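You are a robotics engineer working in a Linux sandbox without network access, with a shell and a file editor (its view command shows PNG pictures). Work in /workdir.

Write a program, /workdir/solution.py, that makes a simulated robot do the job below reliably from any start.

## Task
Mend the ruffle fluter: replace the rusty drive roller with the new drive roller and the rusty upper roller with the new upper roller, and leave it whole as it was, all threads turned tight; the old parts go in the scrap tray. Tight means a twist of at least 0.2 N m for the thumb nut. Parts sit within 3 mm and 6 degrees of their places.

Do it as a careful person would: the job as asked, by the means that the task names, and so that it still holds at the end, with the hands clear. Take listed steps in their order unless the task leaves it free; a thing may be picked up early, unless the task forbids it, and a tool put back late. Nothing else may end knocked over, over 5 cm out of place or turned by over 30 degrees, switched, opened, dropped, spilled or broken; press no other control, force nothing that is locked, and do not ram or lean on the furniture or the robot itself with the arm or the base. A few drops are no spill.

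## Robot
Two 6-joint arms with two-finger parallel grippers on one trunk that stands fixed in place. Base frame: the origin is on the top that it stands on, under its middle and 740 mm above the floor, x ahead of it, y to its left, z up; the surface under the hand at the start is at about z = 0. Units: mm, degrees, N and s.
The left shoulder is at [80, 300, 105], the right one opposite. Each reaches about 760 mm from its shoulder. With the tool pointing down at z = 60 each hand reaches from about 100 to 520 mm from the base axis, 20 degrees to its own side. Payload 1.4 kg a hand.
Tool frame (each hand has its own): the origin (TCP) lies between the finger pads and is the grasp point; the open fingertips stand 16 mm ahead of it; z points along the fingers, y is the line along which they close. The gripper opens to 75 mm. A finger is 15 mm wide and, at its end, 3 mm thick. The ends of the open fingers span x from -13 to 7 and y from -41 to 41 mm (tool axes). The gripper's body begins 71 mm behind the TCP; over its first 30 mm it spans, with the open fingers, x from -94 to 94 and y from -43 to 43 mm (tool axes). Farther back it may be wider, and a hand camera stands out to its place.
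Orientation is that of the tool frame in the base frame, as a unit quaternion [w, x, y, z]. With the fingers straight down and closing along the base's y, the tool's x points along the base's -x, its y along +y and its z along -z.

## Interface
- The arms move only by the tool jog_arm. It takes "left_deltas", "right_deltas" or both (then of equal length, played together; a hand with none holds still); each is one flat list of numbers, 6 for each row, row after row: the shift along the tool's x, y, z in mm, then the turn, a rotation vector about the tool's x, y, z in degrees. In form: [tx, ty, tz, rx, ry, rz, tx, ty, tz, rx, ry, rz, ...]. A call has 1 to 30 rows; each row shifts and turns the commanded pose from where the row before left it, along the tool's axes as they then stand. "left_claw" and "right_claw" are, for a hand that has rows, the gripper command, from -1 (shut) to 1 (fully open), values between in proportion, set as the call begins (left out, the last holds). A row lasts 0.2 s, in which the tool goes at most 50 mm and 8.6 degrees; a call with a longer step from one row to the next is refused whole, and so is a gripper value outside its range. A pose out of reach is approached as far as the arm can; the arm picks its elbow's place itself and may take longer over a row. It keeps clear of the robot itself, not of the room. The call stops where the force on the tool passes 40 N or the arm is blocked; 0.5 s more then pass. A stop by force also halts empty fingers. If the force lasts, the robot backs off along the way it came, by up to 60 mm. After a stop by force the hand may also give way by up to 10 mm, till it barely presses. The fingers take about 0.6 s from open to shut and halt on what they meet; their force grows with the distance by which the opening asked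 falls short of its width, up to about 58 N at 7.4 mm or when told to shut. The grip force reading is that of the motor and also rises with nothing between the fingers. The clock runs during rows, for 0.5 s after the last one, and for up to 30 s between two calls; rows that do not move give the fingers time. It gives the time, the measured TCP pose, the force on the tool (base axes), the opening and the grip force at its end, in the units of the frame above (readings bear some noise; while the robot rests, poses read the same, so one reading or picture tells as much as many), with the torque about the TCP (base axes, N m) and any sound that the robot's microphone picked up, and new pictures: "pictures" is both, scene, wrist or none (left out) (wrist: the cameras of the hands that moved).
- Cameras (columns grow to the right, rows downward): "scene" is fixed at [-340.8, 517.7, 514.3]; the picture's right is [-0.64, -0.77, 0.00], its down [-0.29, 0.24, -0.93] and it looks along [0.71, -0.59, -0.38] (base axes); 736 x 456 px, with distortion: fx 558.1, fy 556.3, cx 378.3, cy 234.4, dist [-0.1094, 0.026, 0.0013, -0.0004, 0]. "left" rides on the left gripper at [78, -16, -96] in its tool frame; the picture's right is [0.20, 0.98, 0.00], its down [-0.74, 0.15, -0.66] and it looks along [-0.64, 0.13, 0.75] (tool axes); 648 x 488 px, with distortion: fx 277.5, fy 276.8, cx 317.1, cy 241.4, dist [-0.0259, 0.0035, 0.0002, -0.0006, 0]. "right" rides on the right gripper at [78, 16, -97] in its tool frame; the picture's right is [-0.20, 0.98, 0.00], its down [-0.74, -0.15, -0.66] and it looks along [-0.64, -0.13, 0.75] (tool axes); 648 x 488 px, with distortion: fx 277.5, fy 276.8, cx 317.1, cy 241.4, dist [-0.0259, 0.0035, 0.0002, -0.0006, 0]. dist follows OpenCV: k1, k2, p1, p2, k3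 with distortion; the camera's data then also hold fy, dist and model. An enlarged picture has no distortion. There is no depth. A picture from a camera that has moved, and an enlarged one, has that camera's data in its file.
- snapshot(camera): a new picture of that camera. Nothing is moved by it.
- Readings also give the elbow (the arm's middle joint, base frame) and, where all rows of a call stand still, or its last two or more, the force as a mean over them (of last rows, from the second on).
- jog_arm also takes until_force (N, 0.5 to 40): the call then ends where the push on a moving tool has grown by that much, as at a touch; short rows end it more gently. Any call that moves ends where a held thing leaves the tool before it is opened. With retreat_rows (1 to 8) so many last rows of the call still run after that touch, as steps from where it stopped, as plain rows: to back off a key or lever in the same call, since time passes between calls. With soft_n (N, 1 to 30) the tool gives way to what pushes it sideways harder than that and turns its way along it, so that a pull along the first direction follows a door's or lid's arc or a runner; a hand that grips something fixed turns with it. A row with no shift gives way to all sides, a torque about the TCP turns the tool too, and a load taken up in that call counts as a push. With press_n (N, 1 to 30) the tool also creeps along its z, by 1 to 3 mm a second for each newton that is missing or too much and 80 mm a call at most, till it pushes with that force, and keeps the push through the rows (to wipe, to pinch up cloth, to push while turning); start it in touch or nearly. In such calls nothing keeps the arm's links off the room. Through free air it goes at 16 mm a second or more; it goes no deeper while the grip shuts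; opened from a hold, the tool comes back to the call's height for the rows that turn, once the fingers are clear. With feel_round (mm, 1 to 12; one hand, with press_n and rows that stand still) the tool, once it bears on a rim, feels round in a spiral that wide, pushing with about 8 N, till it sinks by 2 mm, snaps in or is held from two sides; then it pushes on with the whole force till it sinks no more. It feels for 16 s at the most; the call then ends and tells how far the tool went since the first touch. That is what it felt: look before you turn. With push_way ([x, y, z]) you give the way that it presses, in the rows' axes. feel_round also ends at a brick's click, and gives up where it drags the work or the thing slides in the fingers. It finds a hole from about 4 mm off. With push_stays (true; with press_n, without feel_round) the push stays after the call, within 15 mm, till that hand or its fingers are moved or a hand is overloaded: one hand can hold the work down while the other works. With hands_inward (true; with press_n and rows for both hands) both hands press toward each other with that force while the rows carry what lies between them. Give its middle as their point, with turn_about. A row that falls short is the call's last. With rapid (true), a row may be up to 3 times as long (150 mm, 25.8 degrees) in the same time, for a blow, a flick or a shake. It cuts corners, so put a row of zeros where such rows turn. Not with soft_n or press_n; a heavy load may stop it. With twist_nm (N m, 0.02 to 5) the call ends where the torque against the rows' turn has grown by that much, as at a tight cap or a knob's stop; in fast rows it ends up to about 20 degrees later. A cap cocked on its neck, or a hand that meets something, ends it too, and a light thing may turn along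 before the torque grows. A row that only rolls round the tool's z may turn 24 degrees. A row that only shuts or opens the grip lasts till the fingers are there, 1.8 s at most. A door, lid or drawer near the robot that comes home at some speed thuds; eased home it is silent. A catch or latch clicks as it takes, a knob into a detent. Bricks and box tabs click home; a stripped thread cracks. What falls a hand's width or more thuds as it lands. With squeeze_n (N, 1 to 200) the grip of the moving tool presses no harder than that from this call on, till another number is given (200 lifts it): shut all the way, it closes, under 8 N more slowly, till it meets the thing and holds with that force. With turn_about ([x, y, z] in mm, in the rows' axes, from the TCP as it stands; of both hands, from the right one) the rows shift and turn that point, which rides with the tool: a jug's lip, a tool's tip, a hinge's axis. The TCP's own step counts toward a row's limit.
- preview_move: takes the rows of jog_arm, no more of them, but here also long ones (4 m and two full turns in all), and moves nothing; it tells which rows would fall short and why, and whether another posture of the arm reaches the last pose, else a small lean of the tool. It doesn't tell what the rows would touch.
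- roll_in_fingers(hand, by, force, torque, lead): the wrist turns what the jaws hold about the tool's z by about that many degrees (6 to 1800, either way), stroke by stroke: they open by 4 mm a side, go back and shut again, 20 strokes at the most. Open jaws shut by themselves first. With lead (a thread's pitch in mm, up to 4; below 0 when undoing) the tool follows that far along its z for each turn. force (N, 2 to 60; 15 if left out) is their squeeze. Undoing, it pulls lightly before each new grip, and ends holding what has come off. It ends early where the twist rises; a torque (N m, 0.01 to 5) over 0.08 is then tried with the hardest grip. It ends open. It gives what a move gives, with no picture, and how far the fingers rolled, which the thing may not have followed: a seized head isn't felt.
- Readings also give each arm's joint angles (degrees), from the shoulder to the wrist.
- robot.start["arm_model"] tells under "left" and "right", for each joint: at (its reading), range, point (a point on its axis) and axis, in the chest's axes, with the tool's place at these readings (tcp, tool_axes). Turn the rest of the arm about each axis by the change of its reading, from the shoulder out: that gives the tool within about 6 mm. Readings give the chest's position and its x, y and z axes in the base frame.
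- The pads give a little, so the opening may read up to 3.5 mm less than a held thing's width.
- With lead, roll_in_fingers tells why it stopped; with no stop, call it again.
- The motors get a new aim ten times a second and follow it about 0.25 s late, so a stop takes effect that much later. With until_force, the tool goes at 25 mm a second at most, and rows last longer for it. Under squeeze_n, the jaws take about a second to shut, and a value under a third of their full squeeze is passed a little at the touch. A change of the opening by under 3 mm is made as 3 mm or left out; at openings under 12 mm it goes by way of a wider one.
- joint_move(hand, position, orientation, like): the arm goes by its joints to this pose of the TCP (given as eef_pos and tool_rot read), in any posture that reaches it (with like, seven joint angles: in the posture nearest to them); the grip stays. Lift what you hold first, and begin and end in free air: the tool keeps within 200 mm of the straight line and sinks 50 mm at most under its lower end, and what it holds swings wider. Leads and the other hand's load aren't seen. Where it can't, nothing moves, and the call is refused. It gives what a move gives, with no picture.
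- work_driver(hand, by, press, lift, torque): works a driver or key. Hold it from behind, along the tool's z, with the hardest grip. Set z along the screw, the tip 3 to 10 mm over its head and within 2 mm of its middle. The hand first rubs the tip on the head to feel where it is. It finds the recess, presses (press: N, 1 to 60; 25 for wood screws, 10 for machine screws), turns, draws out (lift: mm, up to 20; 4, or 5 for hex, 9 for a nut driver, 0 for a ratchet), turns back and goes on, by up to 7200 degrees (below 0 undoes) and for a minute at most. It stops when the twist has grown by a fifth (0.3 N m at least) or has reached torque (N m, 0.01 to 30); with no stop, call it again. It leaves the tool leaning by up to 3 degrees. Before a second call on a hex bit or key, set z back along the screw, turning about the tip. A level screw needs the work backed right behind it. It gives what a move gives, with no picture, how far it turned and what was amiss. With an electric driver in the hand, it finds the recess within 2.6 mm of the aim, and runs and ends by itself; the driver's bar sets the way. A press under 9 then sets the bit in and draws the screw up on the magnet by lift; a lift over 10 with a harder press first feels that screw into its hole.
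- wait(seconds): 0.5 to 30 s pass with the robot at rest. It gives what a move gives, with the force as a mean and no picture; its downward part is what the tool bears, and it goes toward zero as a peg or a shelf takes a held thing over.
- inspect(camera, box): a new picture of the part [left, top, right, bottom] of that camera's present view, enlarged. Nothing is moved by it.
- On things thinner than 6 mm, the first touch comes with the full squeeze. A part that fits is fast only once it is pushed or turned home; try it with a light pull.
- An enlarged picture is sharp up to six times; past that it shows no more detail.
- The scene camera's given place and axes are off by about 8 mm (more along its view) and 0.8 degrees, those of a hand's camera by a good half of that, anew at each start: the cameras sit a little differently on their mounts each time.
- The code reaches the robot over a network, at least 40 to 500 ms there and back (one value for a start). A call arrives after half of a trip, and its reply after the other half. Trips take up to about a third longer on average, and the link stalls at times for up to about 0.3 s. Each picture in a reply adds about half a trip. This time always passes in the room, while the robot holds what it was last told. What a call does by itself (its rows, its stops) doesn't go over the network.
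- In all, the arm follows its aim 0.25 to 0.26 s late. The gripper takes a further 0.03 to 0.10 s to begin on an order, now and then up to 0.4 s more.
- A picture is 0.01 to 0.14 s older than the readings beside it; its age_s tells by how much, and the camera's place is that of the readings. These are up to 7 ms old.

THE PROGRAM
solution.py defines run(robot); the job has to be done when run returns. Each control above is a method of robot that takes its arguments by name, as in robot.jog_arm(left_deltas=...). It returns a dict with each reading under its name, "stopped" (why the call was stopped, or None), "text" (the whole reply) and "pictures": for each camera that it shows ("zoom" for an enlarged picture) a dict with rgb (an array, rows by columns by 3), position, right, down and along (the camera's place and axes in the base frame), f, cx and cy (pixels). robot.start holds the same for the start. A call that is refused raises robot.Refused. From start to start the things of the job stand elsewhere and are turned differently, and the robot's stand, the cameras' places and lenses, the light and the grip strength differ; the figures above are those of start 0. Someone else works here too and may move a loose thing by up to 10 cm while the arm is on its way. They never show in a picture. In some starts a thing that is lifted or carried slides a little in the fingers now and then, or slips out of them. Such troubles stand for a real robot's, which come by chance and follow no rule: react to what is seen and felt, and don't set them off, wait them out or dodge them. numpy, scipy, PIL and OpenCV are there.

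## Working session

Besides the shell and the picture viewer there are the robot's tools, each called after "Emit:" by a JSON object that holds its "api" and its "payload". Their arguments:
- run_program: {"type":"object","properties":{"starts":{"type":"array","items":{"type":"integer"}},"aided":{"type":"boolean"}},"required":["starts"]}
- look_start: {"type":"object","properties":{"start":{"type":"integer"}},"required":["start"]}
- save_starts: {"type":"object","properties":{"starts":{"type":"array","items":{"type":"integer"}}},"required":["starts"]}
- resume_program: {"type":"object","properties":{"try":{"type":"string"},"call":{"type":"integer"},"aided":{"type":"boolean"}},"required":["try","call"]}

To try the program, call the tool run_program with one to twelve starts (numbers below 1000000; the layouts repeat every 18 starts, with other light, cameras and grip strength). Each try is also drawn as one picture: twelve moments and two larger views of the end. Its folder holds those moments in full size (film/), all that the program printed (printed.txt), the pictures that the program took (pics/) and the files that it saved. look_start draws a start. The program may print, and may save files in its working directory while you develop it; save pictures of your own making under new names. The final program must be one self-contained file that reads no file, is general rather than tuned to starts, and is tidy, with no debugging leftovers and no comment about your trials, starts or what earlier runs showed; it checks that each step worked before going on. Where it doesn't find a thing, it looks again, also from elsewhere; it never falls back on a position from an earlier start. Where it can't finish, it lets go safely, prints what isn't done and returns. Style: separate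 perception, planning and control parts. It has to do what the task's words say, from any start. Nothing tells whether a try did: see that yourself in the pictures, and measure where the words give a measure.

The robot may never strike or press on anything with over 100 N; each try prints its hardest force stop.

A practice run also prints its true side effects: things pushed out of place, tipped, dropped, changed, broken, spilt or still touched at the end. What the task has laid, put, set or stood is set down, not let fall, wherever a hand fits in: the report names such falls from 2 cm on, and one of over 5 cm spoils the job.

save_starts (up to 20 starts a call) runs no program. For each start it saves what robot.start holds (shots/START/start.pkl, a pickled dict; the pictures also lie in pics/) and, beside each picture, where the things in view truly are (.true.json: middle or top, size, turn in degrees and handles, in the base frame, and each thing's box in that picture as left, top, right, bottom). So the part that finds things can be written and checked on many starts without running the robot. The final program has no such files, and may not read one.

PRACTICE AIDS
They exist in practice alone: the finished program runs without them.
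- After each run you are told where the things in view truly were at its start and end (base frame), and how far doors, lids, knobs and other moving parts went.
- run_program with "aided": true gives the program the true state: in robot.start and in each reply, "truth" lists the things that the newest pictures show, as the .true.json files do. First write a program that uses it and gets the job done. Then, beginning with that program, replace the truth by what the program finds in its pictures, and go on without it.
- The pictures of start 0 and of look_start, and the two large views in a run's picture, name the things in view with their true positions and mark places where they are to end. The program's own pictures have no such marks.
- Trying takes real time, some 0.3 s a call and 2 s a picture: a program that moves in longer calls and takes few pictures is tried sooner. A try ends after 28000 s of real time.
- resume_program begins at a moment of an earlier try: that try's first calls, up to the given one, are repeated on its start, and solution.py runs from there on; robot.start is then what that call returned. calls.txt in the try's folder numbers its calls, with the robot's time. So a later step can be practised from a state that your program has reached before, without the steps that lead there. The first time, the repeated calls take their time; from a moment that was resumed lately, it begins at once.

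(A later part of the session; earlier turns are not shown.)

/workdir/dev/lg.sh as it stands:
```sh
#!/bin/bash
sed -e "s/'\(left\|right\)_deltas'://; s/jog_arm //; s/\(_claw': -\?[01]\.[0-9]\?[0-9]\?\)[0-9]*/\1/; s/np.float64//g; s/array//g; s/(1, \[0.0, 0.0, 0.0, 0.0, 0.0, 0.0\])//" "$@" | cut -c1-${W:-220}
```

Emit:
{"api": "run_program", "payload": {"starts": [19,20,21,22,23,24,25,26,27,28,30,34], "aided": true}}

```text
start 19: the program ran to its end; ended at 1533 s after 1065 calls; force stops 0; side effects: none; picture: runs/025_start19/film.png
truly, at the start (base frame, mm): new drive roller middle [252.0, 243.0, 35.0], turned 174.0 degrees; new upper roller middle [332.0, 245.0, 35.0], turned 174.0 degrees; fluter yoke middle [310.0, -50.0, 101.0], turned -90.0 degrees; thumb nut middle [289.0, 24.0, 112.0], turned -90.0 degrees; rusty drive roller middle [310.0, -60.0, 52.0], turned 179.0 degrees; rusty upper roller middle [310.0, -50.0, 80.0], turned -177.0 degrees; scrap tray top [310.0, -340.0, 4.0], turned -90.0 degrees; scrap tray middle [310.0, -340.0, 15.0], turned -90.0 degrees; roller cradle middle [292.0, 249.0, 19.0], turned -96.0 degrees; fabric remnant middle [345.0, 560.0, 15.0], turned -88.0 degrees; leaflet middle [611.0, -85.0, 133.0], turned -101.0 degrees; fabric remnant middle [625.0, 560.0, 15.0], turned -91.0 degrees; fabric remnant middle [345.0, -660.0, 15.0], turned -93.0 degrees; fabric remnant middle [625.0, -660.0, 15.0], turned -87.0 degrees
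truly, at the end (base frame, mm): new drive roller middle [310.0, -61.0, 52.0], turned 180.0 degrees; new upper roller middle [310.0, -49.0, 80.0], turned 180.0 degrees; fluter yoke middle [310.0, -49.0, 101.0], turned -90.0 degrees; thumb nut middle [289.0, 24.0, 112.0], turned -121.0 degrees; thumb nut middle [331.0, -124.0, 112.0], turned 97.0 degrees; rusty drive roller middle [273.0, -330.0, 22.0], turned -22.0 degrees; rusty upper roller middle [341.0, -351.0, 18.0], turned 165.0 degrees; scrap tray top [310.0, -340.0, 4.0], turned -90.0 degrees; scrap tray middle [310.0, -340.0, 15.0], turned -90.0 degrees; roller cradle middle [292.0, 249.0, 19.0], turned -96.0 degrees; fabric remnant middle [345.0, 560.0, 15.0], turned -88.0 degrees; notions box middle [80.0, 622.0, 60.0], turned 0.0 degrees; fabric remnant middle [345.0, -660.0, 15.0], turned -93.0 degrees; notions box middle [80.0, -722.0, 60.0], turned -180.0 degrees; fabric remnant middle [625.0, 560.0, 15.0], turned -91.0 degrees
The fluter is mended and the rusty rollers are in the scrap tray.

start 20: the program ran to its end; ended at 1170 s after 628 calls; force stops 0; side effects: none; picture: runs/025_start20/film.png
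truly, at the start (base frame, mm): new drive roller middle [268.0, 170.0, 35.0], turned -175.0 degrees; new upper roller middle [346.0, 187.0, 35.0], turned -175.0 degrees; fluter yoke middle [310.0, -100.0, 101.0], turned -90.0 degrees; thumb nut middle [331.0, -174.0, 112.0], turned -90.0 degrees; rusty drive roller middle [310.0, -110.0, 52.0], turned 179.0 degrees; rusty upper roller middle [310.0, -100.0, 80.0], turned -177.0 degrees; scrap tray top [310.0, -390.0, 4.0], turned -90.0 degrees; scrap tray middle [310.0, -390.0, 15.0], turned -90.0 degrees; roller cradle middle [306.0, 184.0, 19.0], turned -85.0 degrees; leaflet middle [593.0, -181.0, 133.0], turned -97.0 degrees; fabric remnant middle [345.0, 510.0, 15.0], turned -88.0 degrees; fabric remnant middle [625.0, 510.0, 15.0], turned -91.0 degrees; notions box middle [80.0, 572.0, 60.0], turned 0.0 degrees; fabric remnant middle [345.0, -710.0, 15.0], turned -93.0 degrees
truly, at the end (base frame, mm): new drive roller middle [310.0, -110.0, 52.0], turned 180.0 degrees; new upper roller middle [310.0, -100.0, 80.0], turned -180.0 degrees; fluter yoke middle [310.0, -101.0, 101.0], turned -90.0 degrees; thumb nut middle [289.0, -26.0, 112.0], turned -72.0 degrees; thumb nut middle [331.0, -174.0, 112.0], turned -122.0 degrees; rusty drive roller middle [285.0, -386.0, 22.0], turned 174.0 degrees; rusty upper roller middle [341.0, -398.0, 18.0], turned -15.0 degrees; scrap tray top [310.0, -390.0, 4.0], turned -90.0 degrees; scrap tray middle [310.0, -390.0, 15.0], turned -90.0 degrees; fabric remnant middle [345.0, 510.0, 15.0], turned -88.0 degrees; roller cradle middle [305.0, 184.0, 19.0], turned -85.0 degrees; notions box middle [80.0, 572.0, 60.0], turned 0.0 degrees; fabric remnant middle [345.0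, -710.0, 15.0], turned -93.0 degrees; leaflet middle [593.0, -181.0, 133.0], turned -97.0 degrees; fabric remnant middle [625.0, 510.0, 15.0], turned -91.0 degrees; notions box middle [80.0, -772.0, 60.0], turned -180.0 degrees
The fluter is mended and the rusty rollers are in the scrap tray.

start 21: the program ran to its end; ended at 1284 s after 857 calls; force stops 3, the hardest at 40 N; side effects: none; picture: runs/025_start21/film.png
truly, at the start (base frame, mm): new drive roller middle [210.0, 189.0, 35.0], turned 174.0 degrees; new upper roller middle [290.0, 191.0, 35.0], turned 174.0 degrees; fluter yoke middle [310.0, -50.0, 101.0], turned -90.0 degrees; thumb nut middle [289.0, 24.0, 112.0], turned -90.0 degrees; rusty drive roller middle [310.0, -60.0, 52.0], turned 179.0 degrees; rusty upper roller middle [310.0, -50.0, 80.0], turned -177.0 degrees; scrap tray top [310.0, -340.0, 4.0], turned -90.0 degrees; scrap tray middle [310.0, -340.0, 15.0], turned -90.0 degrees; roller cradle middle [250.0, 195.0, 19.0], turned -96.0 degrees; leaflet middle [507.0, 78.0, 133.0], turned -89.0 degrees; fabric remnant middle [345.0, 560.0, 15.0], turned -88.0 degrees; fabric remnant middle [625.0, 560.0, 15.0], turned -91.0 degrees; fabric remnant middle [345.0, -660.0, 15.0], turned -93.0 degrees; fabric remnant middle [625.0, -660.0, 15.0], turned -87.0 degrees
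truly, at the end (base frame, mm): new drive roller middle [310.0, -60.0, 52.0], turned 180.0 degrees; new upper roller middle [310.0, -51.0, 80.0], turned -180.0 degrees; fluter yoke middle [311.0, -51.0, 101.0], turned -90.0 degrees; thumb nut middle [289.0, 24.0, 112.0], turned -83.0 degrees; thumb nut middle [331.0, -124.0, 112.0], turned 171.0 degrees; rusty drive roller middle [272.0, -333.0, 22.0], turned -24.0 degrees; rusty upper roller middle [339.0, -347.0, 18.0], turned -15.0 degrees; scrap tray top [310.0, -340.0, 4.0], turned -90.0 degrees; scrap tray middle [310.0, -340.0, 15.0], turned -90.0 degrees; fabric remnant middle [345.0, 560.0, 15.0], turned -88.0 degrees; roller cradle middle [248.0, 195.0, 19.0], turned -96.0 degrees; fabric remnant middle [345.0, -660.0, 15.0], turned -93.0 degrees; notions box middle [80.0, 622.0, 60.0], turned 0.0 degrees; notions box middle [80.0, -722.0, 60.0], turned -180.0 degrees; leaflet middle [507.0, 78.0, 133.0], turned -89.0 degrees; fabric remnant middle [625.0, 560.0, 15.0], turned -91.0 degrees
The fluter is mended and the rusty rollers are in the scrap tray.

start 22: the program ran to its end; ended at 1319 s after 744 calls; force stops 0; side effects: none; picture: runs/025_start22/film.png
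truly, at the start (base frame, mm): new drive roller middle [353.0, 344.0, 35.0], turned 171.0 degrees; new upper roller middle [434.0, 341.0, 35.0], turned 171.0 degrees; fluter yoke middle [310.0, 50.0, 101.0], turned -90.0 degrees; thumb nut middle [289.0, 124.0, 112.0], turned -90.0 degrees; thumb nut middle [331.0, -24.0, 112.0], turned -90.0 degrees; rusty drive roller middle [310.0, 40.0, 52.0], turned 179.0 degrees; rusty upper roller middle [310.0, 50.0, 80.0], turned -177.0 degrees; scrap tray top [310.0, -240.0, 4.0], turned -90.0 degrees; roller cradle middle [393.0, 348.0, 19.0], turned -99.0 degrees; scrap tray middle [310.0, -240.0, 15.0], turned -90.0 degrees; fabric remnant middle [345.0, -560.0, 15.0], turned -93.0 degrees; leaflet middle [616.0, -63.0, 133.0], turned -83.0 degrees; fabric remnant middle [625.0, -560.0, 15.0], turned -87.0 degrees; fabric remnant middle [345.0, 660.0, 15.0], turned -88.0 degrees; fabric remnant middle [625.0, 660.0, 15.0], turned -91.0 degrees
truly, at the end (base frame, mm): new drive roller middle [310.0, 41.0, 52.0], turned 180.0 degrees; new upper roller middle [310.0, 49.0, 80.0], turned 0.0 degrees; fluter yoke middle [311.0, 49.0, 101.0], turned -90.0 degrees; thumb nut middle [289.0, 124.0, 112.0], turned -125.0 degrees; thumb nut middle [331.0, -24.0, 112.0], turned -35.0 degrees; rusty drive roller middle [279.0, -233.0, 22.0], turned -175.0 degrees; rusty upper roller middle [343.0, -249.0, 18.0], turned 165.0 degrees; scrap tray top [310.0, -240.0, 4.0], turned -90.0 degrees; roller cradle middle [393.0, 348.0, 19.0], turned -99.0 degrees; fabric remnant middle [345.0, -560.0, 15.0], turned -93.0 degrees; scrap tray middle [310.0, -240.0, 15.0], turned -90.0 degrees; notions box middle [80.0, -622.0, 60.0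], turned -180.0 degrees; fabric remnant middle [345.0, 660.0, 15.0], turned -88.0 degrees; notions box middle [80.0, 722.0, 60.0], turned 0.0 degrees; fabric remnant middle [625.0, -560.0, 15.0], turned -87.0 degrees
The fluter is mended and the rusty rollers are in the scrap tray.

start 23: the program ran to its end; ended at 1095 s after 603 calls; force stops 0; side effects: none; picture: runs/025_start23/film.png
truly, at the start (base frame, mm): new drive roller middle [223.0, 221.0, 35.0], turned -145.0 degrees; new upper roller middle [284.0, 274.0, 35.0], turned -145.0 degrees; fluter yoke middle [260.0, -50.0, 101.0], turned -90.0 degrees; thumb nut middle [239.0, 24.0, 112.0], turned -90.0 degrees; thumb nut middle [281.0, -124.0, 112.0], turned -90.0 degrees; rusty drive roller middle [260.0, -60.0, 52.0], turned 179.0 degrees; rusty upper roller middle [260.0, -50.0, 80.0], turned -177.0 degrees; scrap tray top [260.0, -340.0, 4.0], turned -90.0 degrees; roller cradle middle [250.0, 251.0, 19.0], turned -55.0 degrees; scrap tray middle [260.0, -340.0, 15.0], turned -90.0 degrees; fabric remnant middle [295.0, 560.0, 15.0], turned -88.0 degrees; leaflet middle [573.0, -31.0, 133.0], turned -104.0 degrees; fabric remnant middle [575.0, 560.0, 15.0], turned -91.0 degrees; fabric remnant middle [295.0, -660.0, 15.0], turned -93.0 degrees; fabric remnant middle [575.0, -660.0, 15.0], turned -87.0 degrees
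truly, at the end (base frame, mm): new drive roller middle [260.0, -60.0, 52.0], turned 180.0 degrees; new upper roller middle [260.0, -49.0, 80.0], turned -180.0 degrees; fluter yoke middle [260.0, -50.0, 101.0], turned -91.0 degrees; thumb nut middle [239.0, 24.0, 112.0], turned -118.0 degrees; thumb nut middle [281.0, -124.0, 112.0], turned -121.0 degrees; rusty drive roller middle [234.0, -337.0, 22.0], turned 175.0 degrees; rusty upper roller middle [291.0, -353.0, 18.0], turned 164.0 degrees; scrap tray top [260.0, -340.0, 4.0], turned -90.0 degrees; scrap tray middle [260.0, -340.0, 15.0], turned -90.0 degrees; roller cradle middle [250.0, 251.0, 19.0], turned -55.0 degrees; fabric remnant middle [295.0, 560.0, 15.0], turned -88.0 degrees; fabric remnant middle [295.0, -660.0, 15.0], turned -93.0 degrees; notions box middle [30.0, 622.0, 60.0], turned 0.0 degrees; fabric remnant middle [575.0, 560.0, 15.0], turned -91.0 degrees; notions box middle [30.0, -722.0, 60.0], turned -180.0 degrees; fabric remnant middle [575.0, -660.0, 15.0], turned -87.0 degrees
The fluter is mended and the rusty rollers are in the scrap tray.

start 24: the program ran to its end; ended at 1075 s after 595 calls; force stops 0; side effects: none; picture: runs/025_start24/film.png
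truly, at the start (base frame, mm): new drive roller middle [290.0, 249.0, 35.0], turned -167.0 degrees; new upper roller middle [366.0, 277.0, 35.0], turned -167.0 degrees; fluter yoke middle [310.0, 0.0, 101.0], turned -90.0 degrees; thumb nut middle [289.0, 74.0, 112.0], turned -90.0 degrees; thumb nut middle [331.0, -74.0, 112.0], turned -90.0 degrees; rusty drive roller middle [310.0, -10.0, 52.0], turned 179.0 degrees; rusty upper roller middle [310.0, 0.0, 80.0], turned -177.0 degrees; scrap tray top [310.0, -290.0, 4.0], turned -90.0 degrees; roller cradle middle [326.0, 268.0, 19.0], turned -77.0 degrees; scrap tray middle [310.0, -290.0, 15.0], turned -90.0 degrees; leaflet middle [559.0, 47.0, 133.0], turned -95.0 degrees; fabric remnant middle [345.0, 610.0, 15.0], turned -88.0 degrees; fabric remnant middle [345.0, -610.0, 15.0], turned -93.0 degrees; fabric remnant middle [625.0, 610.0, 15.0], turned -91.0 degrees; fabric remnant middle [625.0, -610.0, 15.0], turned -87.0 degrees
truly, at the end (base frame, mm): new drive roller middle [310.0, -9.0, 52.0], turned 180.0 degrees; new upper roller middle [310.0, 1.0, 80.0], turned 180.0 degrees; fluter yoke middle [309.0, 0.0, 101.0], turned -90.0 degrees; thumb nut middle [289.0, 74.0, 112.0], turned -121.0 degrees; thumb nut middle [331.0, -74.0, 112.0], turned -123.0 degrees; rusty drive roller middle [274.0, -283.0, 22.0], turned -24.0 degrees; rusty upper roller middle [343.0, -299.0, 18.0], turned 165.0 degrees; scrap tray top [310.0, -290.0, 4.0], turned -90.0 degrees; scrap tray middle [310.0, -290.0, 15.0], turned -90.0 degrees; roller cradle middle [326.0, 268.0, 19.0], turned -77.0 degrees; fabric remnant middle [345.0, -610.0, 15.0], turned -93.0 degrees; fabric remnant middle [345.0, 610.0, 15.0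], turned -88.0 degrees; notions box middle [80.0, -672.0, 60.0], turned -180.0 degrees; notions box middle [80.0, 672.0, 60.0], turned 0.0 degrees; fabric remnant middle [625.0, -610.0, 15.0], turned -87.0 degrees; fabric remnant middle [625.0, 610.0, 15.0], turned -91.0 degrees
The fluter is mended and the rusty rollers are in the scrap tray.

start 25: the program ran to its end; ended at 1307 s after 811 calls; force stops 0; side effects: none; picture: runs/025_start25/film.png
truly, at the start (base frame, mm): new drive roller middle [225.0, 270.0, 35.0], turned -145.0 degrees; new upper roller middle [285.0, 324.0, 35.0], turned -145.0 degrees; fluter yoke middle [260.0, 0.0, 101.0], turned -90.0 degrees; thumb nut middle [239.0, 74.0, 112.0], turned -90.0 degrees; thumb nut middle [281.0, -74.0, 112.0], turned -90.0 degrees; rusty drive roller middle [260.0, -10.0, 52.0], turned 179.0 degrees; rusty upper roller middle [260.0, 0.0, 80.0], turned -177.0 degrees; scrap tray top [260.0, -290.0, 4.0], turned -90.0 degrees; roller cradle middle [252.0, 300.0, 19.0], turned -55.0 degrees; scrap tray middle [260.0, -290.0, 15.0], turned -90.0 degrees; leaflet middle [539.0, 108.0, 133.0], turned -91.0 degrees; fabric remnant middle [295.0, 610.0, 15.0], turned -88.0 degrees; fabric remnant middle [295.0, -610.0, 15.0], turned -93.0 degrees; fabric remnant middle [575.0, -610.0, 15.0], turned -87.0 degrees; fabric remnant middle [575.0, 610.0, 15.0], turned -91.0 degrees
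truly, at the end (base frame, mm): new drive roller middle [260.0, -9.0, 52.0], turned -180.0 degrees; new upper roller middle [260.0, 0.0, 80.0], turned -180.0 degrees; fluter yoke middle [260.0, -1.0, 101.0], turned -90.0 degrees; thumb nut middle [239.0, 74.0, 112.0], turned -123.0 degrees; thumb nut middle [281.0, -74.0, 112.0], turned 172.0 degrees; rusty drive roller middle [235.0, -286.0, 22.0], turned 174.0 degrees; rusty upper roller middle [293.0, -300.0, 18.0], turned 165.0 degrees; scrap tray top [260.0, -290.0, 4.0], turned -90.0 degrees; roller cradle middle [250.0, 300.0, 19.0], turned -56.0 degrees; scrap tray middle [260.0, -290.0, 15.0], turned -90.0 degrees; fabric remnant middle [295.0, 610.0, 15.0], turned -88.0 degrees; fabric remnant middle [295.0, -610.0, 15.0], turned -93.0 degrees; notions box middle [30.0, 672.0, 60.0], turned 0.0 degrees; notions box middle [30.0, -672.0, 60.0], turned -180.0 degrees; fabric remnant middle [575.0, -610.0, 15.0], turned -87.0 degrees; leaflet middle [539.0, 108.0, 133.0], turned -91.0 degrees
The fluter is mended and the rusty rollers are in the scrap tray.

start 26: the program ran to its end; ended at 1069 s after 623 calls; force stops 0; side effects: none; picture: runs/025_start26/film.png
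truly, at the start (base frame, mm): new drive roller middle [246.0, 302.0, 35.0], turned 168.0 degrees; new upper roller middle [327.0, 294.0, 35.0], turned 168.0 degrees; fluter yoke middle [310.0, 0.0, 101.0], turned -90.0 degrees; thumb nut middle [289.0, 74.0, 112.0], turned -90.0 degrees; thumb nut middle [331.0, -74.0, 112.0], turned -90.0 degrees; rusty drive roller middle [310.0, -10.0, 52.0], turned 179.0 degrees; rusty upper roller middle [310.0, 0.0, 80.0], turned -177.0 degrees; scrap tray top [310.0, -290.0, 4.0], turned -90.0 degrees; scrap tray middle [310.0, -290.0, 15.0], turned -90.0 degrees; roller cradle middle [287.0, 303.0, 19.0], turned -102.0 degrees; leaflet middle [591.0, -121.0, 133.0], turned -103.0 degrees; fabric remnant middle [345.0, 610.0, 15.0], turned -88.0 degrees; fabric remnant middle [345.0, -610.0, 15.0], turned -93.0 degrees; fabric remnant middle [625.0, 610.0, 15.0], turned -91.0 degrees; fabric remnant middle [625.0, -610.0, 15.0], turned -87.0 degrees
truly, at the end (base frame, mm): new drive roller middle [310.0, 11.0, 52.0], turned 0.0 degrees; new upper roller middle [310.0, 0.0, 80.0], turned 0.0 degrees; fluter yoke middle [310.0, 0.0, 101.0], turned -90.0 degrees; thumb nut middle [289.0, 74.0, 112.0], turned -124.0 degrees; rusty drive roller middle [280.0, -286.0, 22.0], turned -176.0 degrees; rusty upper roller middle [342.0, -300.0, 18.0], turned 165.0 degrees; scrap tray top [310.0, -290.0, 4.0], turned -90.0 degrees; roller cradle middle [285.0, 303.0, 19.0], turned -102.0 degrees; scrap tray middle [310.0, -290.0, 15.0], turned -90.0 degrees; fabric remnant middle [345.0, -610.0, 15.0], turned -93.0 degrees; fabric remnant middle [345.0, 610.0, 15.0], turned -88.0 degrees; notions box middle [80.0, 672.0, 60.0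], turned 0.0 degrees; notions box middle [80.0, -672.0, 60.0], turned -180.0 degrees; leaflet middle [591.0, -121.0, 133.0], turned -103.0 degrees
The fluter is mended and the rusty rollers are in the scrap tray.

start 27: the program ran to its end; ended at 627 s after 294 calls; force stops 0; side effects: none; picture: runs/025_start27/film.png
truly, at the start (base frame, mm): new drive roller middle [205.0, 201.0, 35.0], turned -156.0 degrees; new upper roller middle [274.0, 242.0, 35.0], turned -156.0 degrees; fluter yoke middle [310.0, 0.0, 101.0], turned -90.0 degrees; thumb nut middle [331.0, -74.0, 112.0], turned -90.0 degrees; rusty drive roller middle [310.0, -10.0, 52.0], turned 179.0 degrees; rusty upper roller middle [310.0, 0.0, 80.0], turned -177.0 degrees; scrap tray top [310.0, -290.0, 4.0], turned -90.0 degrees; scrap tray middle [310.0, -290.0, 15.0], turned -90.0 degrees; roller cradle middle [237.0, 226.0, 19.0], turned -66.0 degrees; leaflet middle [567.0, 99.0, 133.0], turned -79.0 degrees; fabric remnant middle [345.0, 610.0, 15.0], turned -88.0 degrees; fabric remnant middle [345.0, -610.0, 15.0], turned -93.0 degrees; fabric remnant middle [625.0, 610.0, 15.0], turned -91.0 degrees; fabric remnant middle [625.0, -610.0, 15.0], turned -87.0 degrees
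truly, at the end (base frame, mm): new drive roller middle [205.0, 201.0, 35.0], turned -156.0 degrees; new upper roller middle [274.0, 242.0, 35.0], turned -156.0 degrees; fluter yoke middle [201.0, -7.0, 12.0], turned -90.0 degrees; thumb nut middle [141.0, 122.0, 17.0], turned -121.0 degrees; thumb nut middle [161.0, -144.0, 17.0], turned -77.0 degrees; rusty drive roller middle [278.0, -284.0, 22.0], turned -36.0 degrees; rusty upper roller middle [340.0, -298.0, 18.0], turned -15.0 degrees; scrap tray top [310.0, -290.0, 4.0], turned -90.0 degrees; scrap tray middle [310.0, -290.0, 15.0], turned -90.0 degrees; roller cradle middle [237.0, 226.0, 19.0], turned -66.0 degrees; fabric remnant middle [345.0, 610.0, 15.0], turned -88.0 degrees; fabric remnant middle [345.0, -610.0, 15.0], turned -93.0 degrees; notions box middle [80.0, -672.0, 60.0], turned -180.0 degrees; notions box middle [80.0, 672.0, 60.0], turned 0.0 degrees; leaflet middle [567.0, 99.0, 133.0], turned -79.0 degrees; fabric remnant middle [625.0, 610.0, 15.0], turned -91.0 degrees
Stopped: no hand can take the new drive roller where it has to go. Not done: fit the new drive roller; fit the new upper roller; fit the yoke; screw on the left thumb nut; screw on the right thumb nut; check the work.

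start 28: the program ran to its end; ended at 1257 s after 556 calls; force stops 1, the hardest at 45 N; side effects: none; picture: runs/025_start28/film.png
truly, at the start (base frame, mm): new drive roller middle [274.0, 308.0, 35.0], turned 180.0 degrees; new upper roller middle [354.0, 317.0, 35.0], turned 180.0 degrees; fluter yoke middle [260.0, 50.0, 101.0], turned -90.0 degrees; thumb nut middle [239.0, 124.0, 112.0], turned -90.0 degrees; thumb nut middle [281.0, -24.0, 112.0], turned -90.0 degrees; rusty drive roller middle [260.0, 40.0, 52.0], turned 179.0 degrees; rusty upper roller middle [260.0, 50.0, 80.0], turned -177.0 degrees; roller cradle middle [313.0, 317.0, 19.0], turned -90.0 degrees; scrap tray middle [260.0, -240.0, 15.0], turned -90.0 degrees; leaflet middle [551.0, 125.0, 133.0], turned -95.0 degrees; fabric remnant middle [295.0, -560.0, 15.0], turned -93.0 degrees; fabric remnant middle [575.0, -560.0, 15.0], turned -87.0 degrees; fabric remnant middle [295.0, 660.0, 15.0], turned -88.0 degrees; fabric remnant middle [575.0, 660.0, 15.0], turned -91.0 degrees
truly, at the end (base frame, mm): new drive roller middle [260.0, 41.0, 52.0], turned 180.0 degrees; new upper roller middle [260.0, 51.0, 80.0], turned 0.0 degrees; fluter yoke middle [261.0, 49.0, 101.0], turned -90.0 degrees; thumb nut middle [239.0, 124.0, 112.0], turned -124.0 degrees; thumb nut middle [133.0, 146.0, 11.0], turned -50.0 degrees; rusty drive roller middle [235.0, -237.0, 22.0], turned 173.0 degrees; rusty upper roller middle [291.0, -246.0, 18.0], turned -14.0 degrees; scrap tray top [260.0, -240.0, 4.0], turned -90.0 degrees; roller cradle middle [312.0, 317.0, 19.0], turned -91.0 degrees; scrap tray middle [260.0, -240.0, 15.0], turned -90.0 degrees; fabric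 remnant middle [295.0, -560.0, 15.0], turned -93.0 degrees; fabric remnant middle [295.0, 660.0, 15.0], turned -88.0 degrees; fabric remnant middle [575.0, -560.0, 15.0], turned -87.0 degrees; leaflet middle [551.0, 125.0, 133.0], turned -95.0 degrees; notions box middle [30.0, 722.0, 60.0], turned 0.0 degrees; fabric remnant middle [575.0, 660.0, 15.0], turned -91.0 degrees
Stopped: a place is out of reach. Not done: screw on the right thumb nut; check the work.

start 30: the program ran to its end; ended at 1166 s after 698 calls; force stops 0; side effects: none; picture: runs/025_start30/film.png
truly, at the start (base frame, mm): new drive roller middle [252.0, 326.0, 35.0], turned 169.0 degrees; new upper roller middle [333.0, 321.0, 35.0], turned 169.0 degrees; fluter yoke middle [260.0, 50.0, 101.0], turned -90.0 degrees; thumb nut middle [239.0, 124.0, 112.0], turned -90.0 degrees; thumb nut middle [281.0, -24.0, 112.0], turned -90.0 degrees; rusty drive roller middle [260.0, 40.0, 52.0], turned 179.0 degrees; rusty upper roller middle [260.0, 50.0, 80.0], turned -177.0 degrees; scrap tray top [260.0, -240.0, 4.0], turned -90.0 degrees; roller cradle middle [293.0, 328.0, 19.0], turned -101.0 degrees; scrap tray middle [260.0, -240.0, 15.0], turned -90.0 degrees; leaflet middle [576.0, 114.0, 133.0], turned -95.0 degrees; fabric remnant middle [295.0, -560.0, 15.0], turned -93.0 degrees; fabric remnant middle [575.0, -560.0, 15.0], turned -87.0 degrees; fabric remnant middle [295.0, 660.0, 15.0], turned -88.0 degrees; fabric remnant middle [575.0, 660.0, 15.0], turned -91.0 degrees
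truly, at the end (base frame, mm): new drive roller middle [260.0, 40.0, 52.0], turned -180.0 degrees; new upper roller middle [260.0, 51.0, 80.0], turned 0.0 degrees; fluter yoke middle [259.0, 49.0, 101.0], turned -90.0 degrees; thumb nut middle [239.0, 124.0, 112.0], turned -121.0 degrees; thumb nut middle [281.0, -24.0, 112.0], turned 148.0 degrees; rusty drive roller middle [228.0, -233.0, 22.0], turned -25.0 degrees; rusty upper roller middle [294.0, -250.0, 18.0], turned 165.0 degrees; scrap tray top [260.0, -240.0, 4.0], turned -90.0 degrees; roller cradle middle [292.0, 328.0, 19.0], turned -101.0 degrees; fabric remnant middle [295.0, -560.0, 15.0], turned -93.0 degrees; scrap tray middle [260.0, -240.0, 15.0], turned -90.0 degrees; fabric remnant middle [295.0, 660.0, 15.0], turned -88.0 degrees; notions box middle [30.0, -622.0, 60.0], turned -180.0 degrees; fabric remnant middle [575.0, -560.0, 15.0], turned -87.0 degrees; notions box middle [30.0, 722.0, 60.0], turned 0.0 degrees; leaflet middle [576.0, 114.0, 133.0], turned -95.0 degrees
The fluter is mended and the rusty rollers are in the scrap tray.

start 34: the program ran to its end; ended at 1089 s after 554 calls; force stops 1, the hardest at 40 N; side effects: none; picture: runs/025_start34/film.png
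truly, at the start (base frame, mm): new drive roller middle [243.0, 156.0, 35.0], turned -145.0 degrees; new upper roller middle [302.0, 210.0, 35.0], turned -145.0 degrees; fluter yoke middle [260.0, -100.0, 101.0], turned -90.0 degrees; thumb nut middle [239.0, -26.0, 112.0], turned -90.0 degrees; rusty drive roller middle [260.0, -110.0, 52.0], turned 179.0 degrees; rusty upper roller middle [260.0, -100.0, 80.0], turned -177.0 degrees; scrap tray top [260.0, -390.0, 4.0], turned -90.0 degrees; roller cradle middle [269.0, 187.0, 19.0], turned -55.0 degrees; scrap tray middle [260.0, -390.0, 15.0], turned -90.0 degrees; fabric remnant middle [295.0, 510.0, 15.0], turned -88.0 degrees; fabric remnant middle [575.0, 510.0, 15.0], turned -91.0 degrees; leaflet middle [538.0, 2.0, 133.0], turned -87.0 degrees; fabric remnant middle [295.0, -710.0, 15.0], turned -93.0 degrees
truly, at the end (base frame, mm): new drive roller middle [260.0, -109.0, 52.0], turned -180.0 degrees; new upper roller middle [260.0, -99.0, 80.0], turned -180.0 degrees; fluter yoke middle [260.0, -99.0, 101.0], turned -90.0 degrees; thumb nut middle [239.0, -26.0, 112.0], turned -106.0 degrees; thumb nut middle [133.0, -186.0, 17.0], turned 30.0 degrees; rusty drive roller middle [237.0, -388.0, 22.0], turned 174.0 degrees; rusty upper roller middle [292.0, -400.0, 18.0], turned 164.0 degrees; scrap tray top [260.0, -390.0, 4.0], turned -90.0 degrees; scrap tray middle [260.0, -390.0, 15.0], turned -90.0 degrees; fabric remnant middle [295.0, 510.0, 15.0], turned -88.0 degrees; roller cradle middle [269.0, 187.0, 19.0], turned -55.0 degrees; notions box middle [30.0, 572.0, 60.0], turned 0.0 degrees; fabric remnant middle [295.0, -710.0, 15.0], turned -93.0 degrees; fabric remnant middle [575.0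, 510.0, 15.0], turned -91.0 degrees
Stopped: a place is out of reach. Not done: screw on the right thumb nut; check the work.
```

```bash
cd /workdir; grep -n "!!\|False" runs/025*/log.txt | grep -v "regrip\|transfer" | sed 's/runs.025_//; s/log.txt://' | cut -c1-190
```

```text
start19/96:  = spot left thumb nut False [-21.0, 74.0, 97.0, -0.0, 0.0, 0.0]  err[0.0, 0.0, 0.0] tilt0 
start19/97:!! expect the left thumb nut is not where it was call 63
start19/187:!! swing the left arm was held up call 114
start19/803:  = gauge right thumb nut False [19.4, -73.1, 135.2, 0.3, -0.5, -15.0]  err[-3.8, 3.8, 0.2] tilt7 grip [3.0, 7.6, 43.0, 66.6, -163.2, 1.2]
start19/808:  = gauge right thumb nut False [24.0, -72.8, 116.3, 0.1, -0.1, -15.2]  err[-3.0, 4.2, 0.3] tilt7 grip [3.0, 7.6, 43.0, 66.6, -163.2, 1.2]
start19/809:!! seat the right thumb nut lies badly in the hand call 524
start19/820:  = gauge right thumb nut False [-96.4, -118.7, 24.7, 0.2, -0.1, -0.1]  err[-4.5, 3.2, 0.7] tilt6 grip [3.0, 7.6, 43.0, 66.6, -163.2, 1.2]
start19/851:  = gauge right thumb nut False [20.7, -71.3, 136.2, 0.3, -0.6, 0.3]  err[0.6, -3.3, -0.8] tilt1 grip [3.3, -3.8, 38.7, 46.1, -171.2, -2.6]
start19/856:  = gauge right thumb nut False [23.1, -74.1, 112.9, -0.3, 0.1, 0.3]  err[1.1, -3.0, -0.1] tilt1 grip [3.3, -3.8, 38.7, 46.1, -171.2, -2.6]
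start19/857:!! seat the right thumb nut lies badly in the hand call 548
start19/868:  = gauge right thumb nut False [-95.0, -119.8, 28.1, 0.2, -0.1, -0.4]  err[1.0, -3.8, -0.9] tilt0 grip [3.3, -3.8, 38.7, 46.1, -171.2, -2.6]
start19/1061:!! seat the right thumb nut does not go into its place call 719
start19/1149:!! check_held the right thumb nut is not in the hand call 781
start19/1162:  = spot right thumb nut False [21.0, -74.0, 100.7, 0.0, 0.0, 0.7]  err[42.0, -148.0, 5.7] tilt0 
start19/1163:!! expect the right thumb nut is not where it was call 789
start19/1236:  = spot right thumb nut False [-137.0, 88.2, 24.4, 50.2, 121.9, 82.2]  err[5.1, -1.6, 7.0] tilt75 
start19/1237:!! expect the right thumb nut is not where it was call 823
start20/885:  = anchor False
start21/81:!! check_held the left thumb nut is not in the hand call 51
start21/547:!! hover a part slipped from the right hand call 355
start21/848:  = gauge right thumb nut False [16.8, -71.8, 105.4, -0.4, 2.5, 0.0]  err[-3.5, 2.3, 3.4] tilt0 grip [4.9, 3.2, 37.8, 45.5, -173.8, 0.4]
start21/849:!! seat the right thumb nut lies badly in the hand call 575
start21/860:  = gauge right thumb nut False [-112.8, -111.5, 26.6, -0.3, -1.2, 45.4]  err[-4.1, -0.5, 3.6] tilt4 grip [4.9, 3.2, 37.8, 45.5, -173.8, 0.4]
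start21/895:  = gauge right thumb nut False [21.3, -72.4, 127.0, 0.9, 0.8, 30.7]  err[-2.4, 3.4, -2.0] tilt16 grip [5.5, 7.0, 41.5, -1.3, -175.9, 2.7]
start21/900:  = gauge right thumb nut False [20.9, -74.2, 112.3, 0.2, 1.1, 29.8]  err[-1.8, 3.8, 0.3] tilt15 grip [5.5, 7.0, 41.5, -1.3, -175.9, 2.7]
start21/901:!! seat the right thumb nut lies badly in the hand call 603
start21/912:  = gauge right thumb nut False [-110.2, -108.1, 26.0, -0.1, 0.1, 44.9]  err[-2.2, 4.0, 1.0] tilt14 grip [5.5, 7.0, 41.5, -1.3, -175.9, 2.7]
start21/973:  = spot right thumb nut False [21.0, -74.0, 99.6, 0.0, 0.0, 15.0]  err[0.0, 0.0, -0.4] tilt0 
start21/974:!! expect the right thumb nut is not where it was call 647
start22/780:  = spot right thumb nut False [21.0, -74.0, 96.2, -0.0, -0.0, 0.1]  err[-0.0, 0.0, -1.8] tilt0 
start22/781:!! expect the right thumb nut is not where it was call 529
start24/358:  = anchor False
start25/43:  = sight cradle False None  
start25/834:  = spot right thumb nut False [21.0, -73.9, 95.4, -0.0, 0.0, 15.1]  err[0.0, 0.1, -0.6] tilt0 
start25/835:!! expect the right thumb nut is not where it was call 572
start25/962:!! check_held the right thumb nut is not in the hand call 653
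start26/404:  = spot new drive roller False [-71.8, 360.7, 34.8, 0.0, 0.1, 77.8]  err[1.5, 56.7, -0.2] tilt90 
start26/405:!! expect the new drive roller is not where it was call 264
start26/429:  = anchor False
start26/438:  = sight new drive roller False [-61.3, 313.7, 35.1, 0.1, -0.3, 167.5]  err[4.8, 21.0, 0.1] tilt90 
start28/43:  = sight cradle False None  
start28/49:  = anchor False
start28/724:  = spot right thumb nut False [-149.2, -181.8, 0.0, 0.0, -0.0, 30.0]  err[-36.2, -65.8, 0.0] tilt180 
start28/725:!! expect the right thumb nut is not where it was call 488
start28/764:!! reach_for the right arm was held up call 506
start28/808:!! reach_for a place is out of reach call 532
start28/818:!! reach_for a place is out of reach call 536
start28/828:!! reach_for a place is out of reach call 540
start28/838:!! reach_for a place is out of reach call 544
start28/848:!! reach_for a place is out of reach call 548
start28/858:!! reach_for a place is out of reach call 552
start30/768:  = spot right thumb nut False [21.0, -74.0, 97.1, 0.0, 0.0, -29.9]  err[0.0, 0.0, -2.9] tilt0 
start30/769:!! expect the right thumb nut is not where it was call 516
start34/678:  = spot right thumb nut False [-91.4, -72.1, 0.0, 0.0, -0.0, 45.0]  err[21.6, -51.1, 0.0] tilt180 
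start34/679:!! expect the right thumb nut is not where it was call 449
start34/728:!! hover the right arm was held up call 474
start34/739:  = gauge right thumb nut False [-114.1, -18.3, 59.7, 58.4, -169.2, -0.3]  err[-8.4, 1.6, 25.7] tilt180 grip [6.7, 5.0, -4.1, -28.8, -34.2, 71.5]
start34/773:!! hover the right arm was held up call 499
start34/783:!! hover the right arm was held up call 503
start34/828:!! hover a part slipped from the right hand call 528
start34/861:!! reach_for a place is out of reach call 542
start34/871:!! reach_for a place is out of reach call 546
start34/881:!! reach_for a place is out of reach call 550
```

```bash
cd /workdir && awk '/> survey/{f=1} /CHECKPOINT 2/{f=0} f' runs/025_start26/log.txt | W=170 dev/lg.sh;  awk '/> fit new drive/{f=1} /CHECKPOINT 8/{f=0} f' runs/025_start26/log.txt | grep -v "^  #" | W=170 dev/lg.sh; awk '/> survey/{f=1} /CHECKPOINT 2/{f=0} f' runs/025_start27/log.txt | tail -12 | W=170 dev/lg.sh
```

```text
>> survey
>>> search scrap tray (0,-280)
  #18 t40.1 {'right_claw': 1.0,  } -> p[317.2, -36.9, 184.5] F[-2.1, -4.5, -3.5] M[0.04, 0.05, -0.04] op75.0 g0.0  
  #19 t43.8 { (15, [238.4, -149.6, -26.4, 3.0, 5.4, 75.9])} -> p[270.3, -302.3, 188.9] F[2.9, 0.7, 1.4] M[-0.07, -0.04, 0.06] op75.0 g0.0  
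  fit9 score 0.79 n417 f278 d[ 0.3 -1.7 -5.3 -0.3  0.8  0.1] sd[0.3 0.3 0.5 0.1 0.1 0.2] 7.9s
  fit10 score 0.98 n316 f310 d[-10.2  -0.5   2.   -0.4   0.4  -0.1] sd[0.2 0.1 0.1 0.1 0.1 0.1] 0.3s
  fit11 score 0.66 n291 f310 d[-16.7  24.2   0.1  -0.1   0.2   0.2] sd[0.3 0.7 0.5 0.2 0.2 0.1] 3.7s
  fit12 score 0.33 n408 f439 d[70.6  1.9  0.1  0.1  0.   0.8] sd[0.8 0.3 0.6 0.2 0.2 0.3] 7.5s
  fit13 score 0.38 n330 f439 d[ -0.1 -15.2   0.3   0.1  -0.1   1.9] sd[0.4 0.4 0.5 0.1 0.2 0.2] 5.1s
  = sight scrap tray True [-0.4, -290.9, 0.6, -0.2, 0.4, -0.2]  err[-0.3, -0.9, 0.6] tilt0 
>>> search cradle (0,280)
>>>>> withdraw right
  #23 t52.1 { (8, [8.7, -103.2, 15.3, 3.4, 3.5, 4.8])} -> p[259.3, -401.2, 177.3] F[-1.4, 2.1, -1.4] M[0.05, 0.03, -0.04] op75.0 g0.1  
  #24 t52.9 {'left_claw': 1.0,  } -> p[249.7, 388.7, 172.1] F[1.9, 0.4, 1.1] M[0.0, -0.02, -0.02] op75.0 g0.0  
  #25 t55.2 { (8, [-20.2, -98.9, -9.6, 1.9, -1.1, 5.4])} -> p[269.5, 291.1, 183.7] F[-3.1, 0.4, -4.7] M[0.02, -0.11, -0.07] op75.0 g0.0  
  fit14 score 0.88 n323 f278 d[ 6.1  4.   0.1  0.1  0.3 -0.1] sd[0.3 0.4 0.5 0.1 0.1 0.2] 1.0s
  fit15 score 0.63 n311 f459 d[-20.7   1.    2.    0.2  -0.1  -0.1] sd[0.1 0.1 0.2 0.2 0.2 0.1] 5.8s
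  fit16 score 0.48 n219 f459 d[ 5.1 68.  -0.8  0.1  0.1 -0.1] sd[0.3 0.4 0.5 0.2 0.2 0.3] 6.0s
  fit17 score 0.61 n249 f327 d[24.2  0.7  1.4  0.2 -0.  -0.2] sd[0.3 0.2 0.3 0.2 0.2 0.2] 5.2s
  fit18 score 0.66 n209 f327 d[ 4.2 -0.4 -0.6  0.1  0.1  0.2] sd[0.3 0.4 0.5 0.2 0.2 0.2] 4.1s
  = sight cradle True [-80.3, 321.6, -0.1, 0.0, 0.1, 77.8]  err[-57.2, 18.6, -0.6] tilt0 
  fit19 score 0.02 n364 f400 d[ 0. -0. -0. -0. -0.  0.] sd[0.4 0.4 0.6 0.1 0.1 0.2] 2.1s
  fit20 score 0.01 n280 f400 d[ 0. -0. -0. -0.  0.  0.] sd[0.5 0.4 0.6 0.1 0.1 0.2] 2.3s
  fit21 score 0.01 n280 f400 d[ 0. -0. -0. -0.  0.  0.] sd[0.5 0.4 0.6 0.1 0.1 0.2] 2.1s
  fit22 score 0.03 n361 f400 d[-0.   0.1  0.1 -0.  -0.   0. ] sd[0.4 0.3 0.5 0.1 0.1 0.1] 2.1s
>> fit new drive roller
>>> pick new drive roller ([0.0, 0.0, 52.0, 0.0, 0.0, 0.0])
>>>> reach_for new drive roller ([0.0, 0.0, 52.0, 0.0, 0.0, 0.0])
  = transfer (left,[-0.0, 1.0, 5.9, 122.0, 122.0, -10.7],[0.0, 0.0, 52.0, 0.0, 0.0, 0.0],True)
>>>>>> withdraw right
  fit69 score 0.14 n265 f387 d[ 4.   9.3 -1.5  0.6  0.1 -1.5] sd[0.5 2.3 1.1 0.4 0.4 0.4] 2.3s
  = spot new drive roller False [-71.8, 360.7, 34.8, 0.0, 0.1, 77.8]  err[1.5, 56.7, -0.2] tilt90 
!! expect the new drive roller is not where it was call 264
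>> free_hand
>> fit new drive roller
>>>> search cradle [-80.2, 321.6, 18.4]
>>>>>> withdraw left
  fit70 score 0.89 n457 f278 d[ 1.6  5.7  1.9  0.8 -0.1  0.2] sd[0.2 0.1 0.3 0.1 0.1 0.1] 0.2s
  fit71 score 0.31 n392 f956 d[-28.7 -35.2   0.    0.1   0.   -0.2] sd[0.8 0.4 0.6 0.2 0.2 0.2] 1.3s
  fit72 score 0.45 n327 f469 d[-25.1  43.1   0.3   0.    0.   -0.3] sd[0.4 1.  0.9 0.2 0.2 0.1] 1.4s
  fit73 score 0.20 n259 f469 d[18.2 30.3  0.1  0.  -0.  -0.4] sd[1.  0.8 1.  0.2 0.2 0.5] 1.1s
  fit74 score 0.66 n378 f952 d[ 5.6  3.1  0.2  0.2  0.1 -0.2] sd[0.1 0.4 0.2 0.1 0.1 0.1] 2.6s
  fit75 score 0.35 n268 f952 d[-21.7  55.   -0.1   0.    0.   -0.3] sd[0.8 0.5 0.7 0.2 0.2 0.3] 2.8s
  = sight cradle True [-22.2, 305.2, 0.0, 0.2, 0.1, -12.5]  err[0.8, 2.1, -0.5] tilt0 
>>>> search new drive roller [-62.5, 358.7, 34.8]
>>>>>> withdraw right
  fit76 score 0.00 n0 f278 d[0. 0. 0. 0. 0. 0.] sd[7.9 3.6 3.5 0.5 0.6 1. ] 0.0s
  = anchor False
  fit77 score 0.60 n254 f529 d[4.9 0.4 2.7 0.6 0.1 0.3] sd[0.2 0.4 0.9 0.6 5.  0.1] 4.8s
  fit78 score 0.20 n298 f540 d[ 84.8 -58.   18.8  -9.7  -1.1   4.3] sd[3.  1.2 2.9 1.8 5.  1.8] 2.0s
  fit79 score 0.32 n297 f522 d[11.6 48.9  3.2 -3.5 -0.1  2.2] sd[0.6 1.4 1.8 1.4 5.  0.5] 4.0s
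  fit80 score 0.27 n260 f522 d[ -5.1 -64.2  -0.1   5.4   0.4  -7.5] sd[0.3 1.6 2.1 1.5 5.  0.3] 5.1s
  fit81 score 0.27 n324 f479 d[  5.9 -57.4 -15.1  -7.2  -0.1  -7.1] sd[0.4 1.4 1.3 0.5 5.  0.2] 6.9s
  fit82 score 0.27 n361 f479 d[-10.9  53.1  -5.8  11.    0.4  -0.8] sd[0.4 2.3 2.2 0.6 5.  0.1] 5.6s
  fit83 score 0.32 n311 f447 d[-59.6  11.5   7.5   8.7   0.6  -0.1] sd[0.6 0.7 1.3 0.5 5.  0.3] 3.4s
  fit84 score 0.27 n331 f447 d[62.5 -1.1  3.4 -0.8 -0.4 -8.7] sd[1.1 0.9 2.2 0.7 5.  0.4] 5.4s
  = sight new drive roller False [-61.3, 313.7, 35.1, 0.1, -0.3, 167.5]  err[4.8, 21.0, 0.1] tilt90 
  fit85 score 0.93 n201 f278 d[-4.3  0.2 -4.2  0.3  0.6 -0. ] sd[0.5 1.3 0.9 0.2 0.2 0.1] 0.2s
  fit86 score 0.68 n303 f569 d[ 2.5  0.   2.9 -0.5  0.   0.6] sd[0.6 0.3 0.9 0.5 5.  0.4] 4.8s
  fit87 score 0.20 n338 f486 d[ 23.9 -38.7   1.2   4.    0.   -0.2] sd[0.2 2.7 3.1 1.1 5.  0.3] 4.4s
  fit88 score 0.27 n339 f965 d[-47.1  28.5 -12.3   9.3  -0.    6.2] sd[1.2 6.2 2.3 0.6 5.  0.3] 0.7s
  fit89 score 0.34 n327 f764 d[13.6  1.7  1.6  4.   0.2 -5.9] sd[1.  3.7 2.  0.4 5.  0.2] 2.9s
  fit90 score 0.37 n192 f764 d[-45.3  28.3   7.7   1.1   0.2  -5.7] sd[1.5 5.4 2.6 0.5 5.  0.2] 4.2s
  fit91 score 0.16 n317 f469 d[ 73.3 -23.3   1.5  -6.5  -0.2   6.3] sd[0.5 2.5 2.9 0.8 5.  0.3] 4.1s
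  fit92 score 0.18 n182 f469 d[35.3  0.4  0.8 -4.6 -0.3  7.1] sd[1.  3.8 2.8 1.2 5.  0.5] 4.4s
  = sight new drive roller True [-63.0, 314.0, 38.0, -0.1, -1.0, 168.1]  err[2.9, 21.3, 3.1] tilt90 
>>> pick new drive roller ([0.0, 0.0, 52.0, 0.0, 0.0, 0.0])
>>>> reach_for new drive roller ([0.0, 0.0, 52.0, 0.0, 0.0, 0.0])
  = transfer (left,[0.0, 1.0, 5.9, 122.0, 122.0, -10.7],[0.0, 0.0, 52.0, 0.0, 0.0, 0.0],True)
  fit93 score 0.57 n307 f382 d[-1.2 -0.3 -1.1  0.8 -0.  -0.2] sd[0.1 0.4 0.6 0.4 2.  0.1] 2.3s
  = spot new drive roller True [-61.8, 314.3, 37.3, -0.0, 0.1, 167.9]  err[4.1, 21.6, 2.3] tilt90 
  fit94 score 0.52 n327 f327 d[-1.3 -0.  -0.2  0.1  0.   0.1] sd[0.1 0.3 0.4 0.3 2.  0.1] 1.4s
  = spot new drive roller True [-61.2, 314.1, 37.1, 0.0, 0.3, 168.0]  err[4.8, 21.4, 2.1] tilt90 
>>>> lift left new drive roller
>>> seat left new drive roller [0.0, 0.0, 52.0, 0.0, 0.0, 0.0]
>>>> hover left new drive roller [0.0, 0.0, 130.0, 0.0, 0.0, 0.0]
  fit95 score 0.58 n260 f319 d[ 0.7 -0.4  0.5 -0.   0.1  0.2] sd[0.2 0.5 0.5 0.4 0.6 0.2] 1.4s
  fit96 score 0.61 n249 f319 d[0.7 2.1 1.1 1.9 0.  0.6] sd[0.2 0.2 0.4 0.3 0.6 0.2] 3.6s
  = gauge new drive roller True [2.2, 0.2, 124.2, 0.7, 0.7, 0.3]  err[1.2, -19.3, 0.0] tilt89 grip [-0.7, 0.2, 3.7, -122.4, -121.5, 10.1]
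  fit97 score 0.81 n234 f278 d[-0.  -1.1  1.9 -0.3  0.   0.2] sd[0.1 0.3 0.2 0.2 0.1 0.1] 0.5s
  fit98 score 0.68 n244 f317 d[ 0.4  0.1 -1.2  0.9  0.   0.3] sd[0.2 0.4 0.5 0.3 0.6 0.1] 0.4s
  fit99 score 0.61 n241 f317 d[-0.   2.4  0.5  1.9 -0.   0.5] sd[0.2 0.2 0.4 0.3 0.6 0.2] 2.0s
  = gauge new drive roller True [0.3, 1.1, 104.1, 1.6, 0.4, -0.1]  err[0.3, -19.4, -1.2] tilt89 grip [-0.4, 0.5, 4.9, -122.2, -120.8, 10.9]
>>>> lower left new drive roller [0.0, 0.0, 52.0, 0.0, 0.0, 0.0]
  = seat new drive roller None [1.2, 0.5, 52.1, -0.2, -0.7, 0.1]  err[1.2, -20.0, -0.9] tilt91 grip [-0.4, 0.5, 4.9, -122.2, -120.8, 10.9]
>>> let_go left new drive roller [0.0, 0.0, 52.0, 0.0, 0.0, 0.0]
>>> check_seat left new drive roller
  fit100 score 0.77 n486 f278 d[ 1.8 -0.5 -0.3 -0.1 -0.   0.1] sd[0.1 0.3 0.3 0.1 0.1 0.1] 0.9s
  fit101 score 0.73 n159 f466 d[ 0.4  0.2  0.1 -0.  -0.  -0.2] sd[0.1 0.4 0.6 0.4 0.7 0.1] 1.0s
  = spot new drive roller True [0.4, 0.2, 52.1, -0.0, -0.0, -0.2]  err[0.3, -20.3, 0.1] tilt90 
>>>>> withdraw right
  #23 t52.1 { (8, [18.0, -109.3, 10.6, 1.4, 8.1, 3.1])} -> p[269.0, -405.0, 175.5] F[-2.5, 1.6, -1.9] M[-0.01, -0.09, -0.04] op75.0 g0.1  
  #24 t52.9 {'left_claw': 1.0,  } -> p[283.4, 412.0, 194.3] F[2.1, 1.1, 0.1] M[0.1, -0.16, -0.05] op75.0 g0.1  
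  #25 t55.3 { (9, [-4.9, -116.0, 0.7, 3.1, -9.4, 7.8])} -> p[268.9, 294.5, 187.6] F[2.6, -0.4, 2.2] M[0.08, 0.06, -0.07] op75.0 g0.1  
  fit14 score 0.81 n329 f278 d[ 1.6  8.5  1.6  0.2  0.6 -0.1] sd[0.4 0.4 0.6 0.1 0.1 0.2] 6.5s
  fit15 score 0.72 n207 f364 d[-17.6  -3.    0.1  -0.   -0.   -0.1] sd[0.2 0.3 0.4 0.2 0.2 0.1] 3.5s
  fit16 score 0.65 n175 f364 d[24.8 42.5  0.  -0.  -0.  -0.2] sd[0.3 0.3 0.6 0.2 0.2 0.2] 2.9s
  = sight cradle True [-72.9, 227.2, 0.0, -0.0, -0.0, 23.9]  err[0.1, 1.2, -0.5] tilt0 
  fit17 score 0.60 n400 f382 d[-0.9  1.2  1.6  0.1  0.1  0. ] sd[0.2 0.1 0.3 0.1 0.1 0.1] 2.2s
  fit18 score 0.62 n323 f382 d[-0.9  1.2  1.4  0.1 -0.  -0.1] sd[0.2 0.1 0.4 0.1 0.1 0.1] 1.4s
  fit19 score 0.46 n413 f382 d[-0.8  1.   1.3 -0.  -0.  -0.1] sd[0.3 0.2 0.4 0.1 0.1 0.1] 1.6s
  fit20 score 0.48 n403 f382 d[-0.9  1.1  1.4  0.1 -0.  -0.1] sd[0.3 0.2 0.4 0.1 0.1 0.1] 1.4s
```

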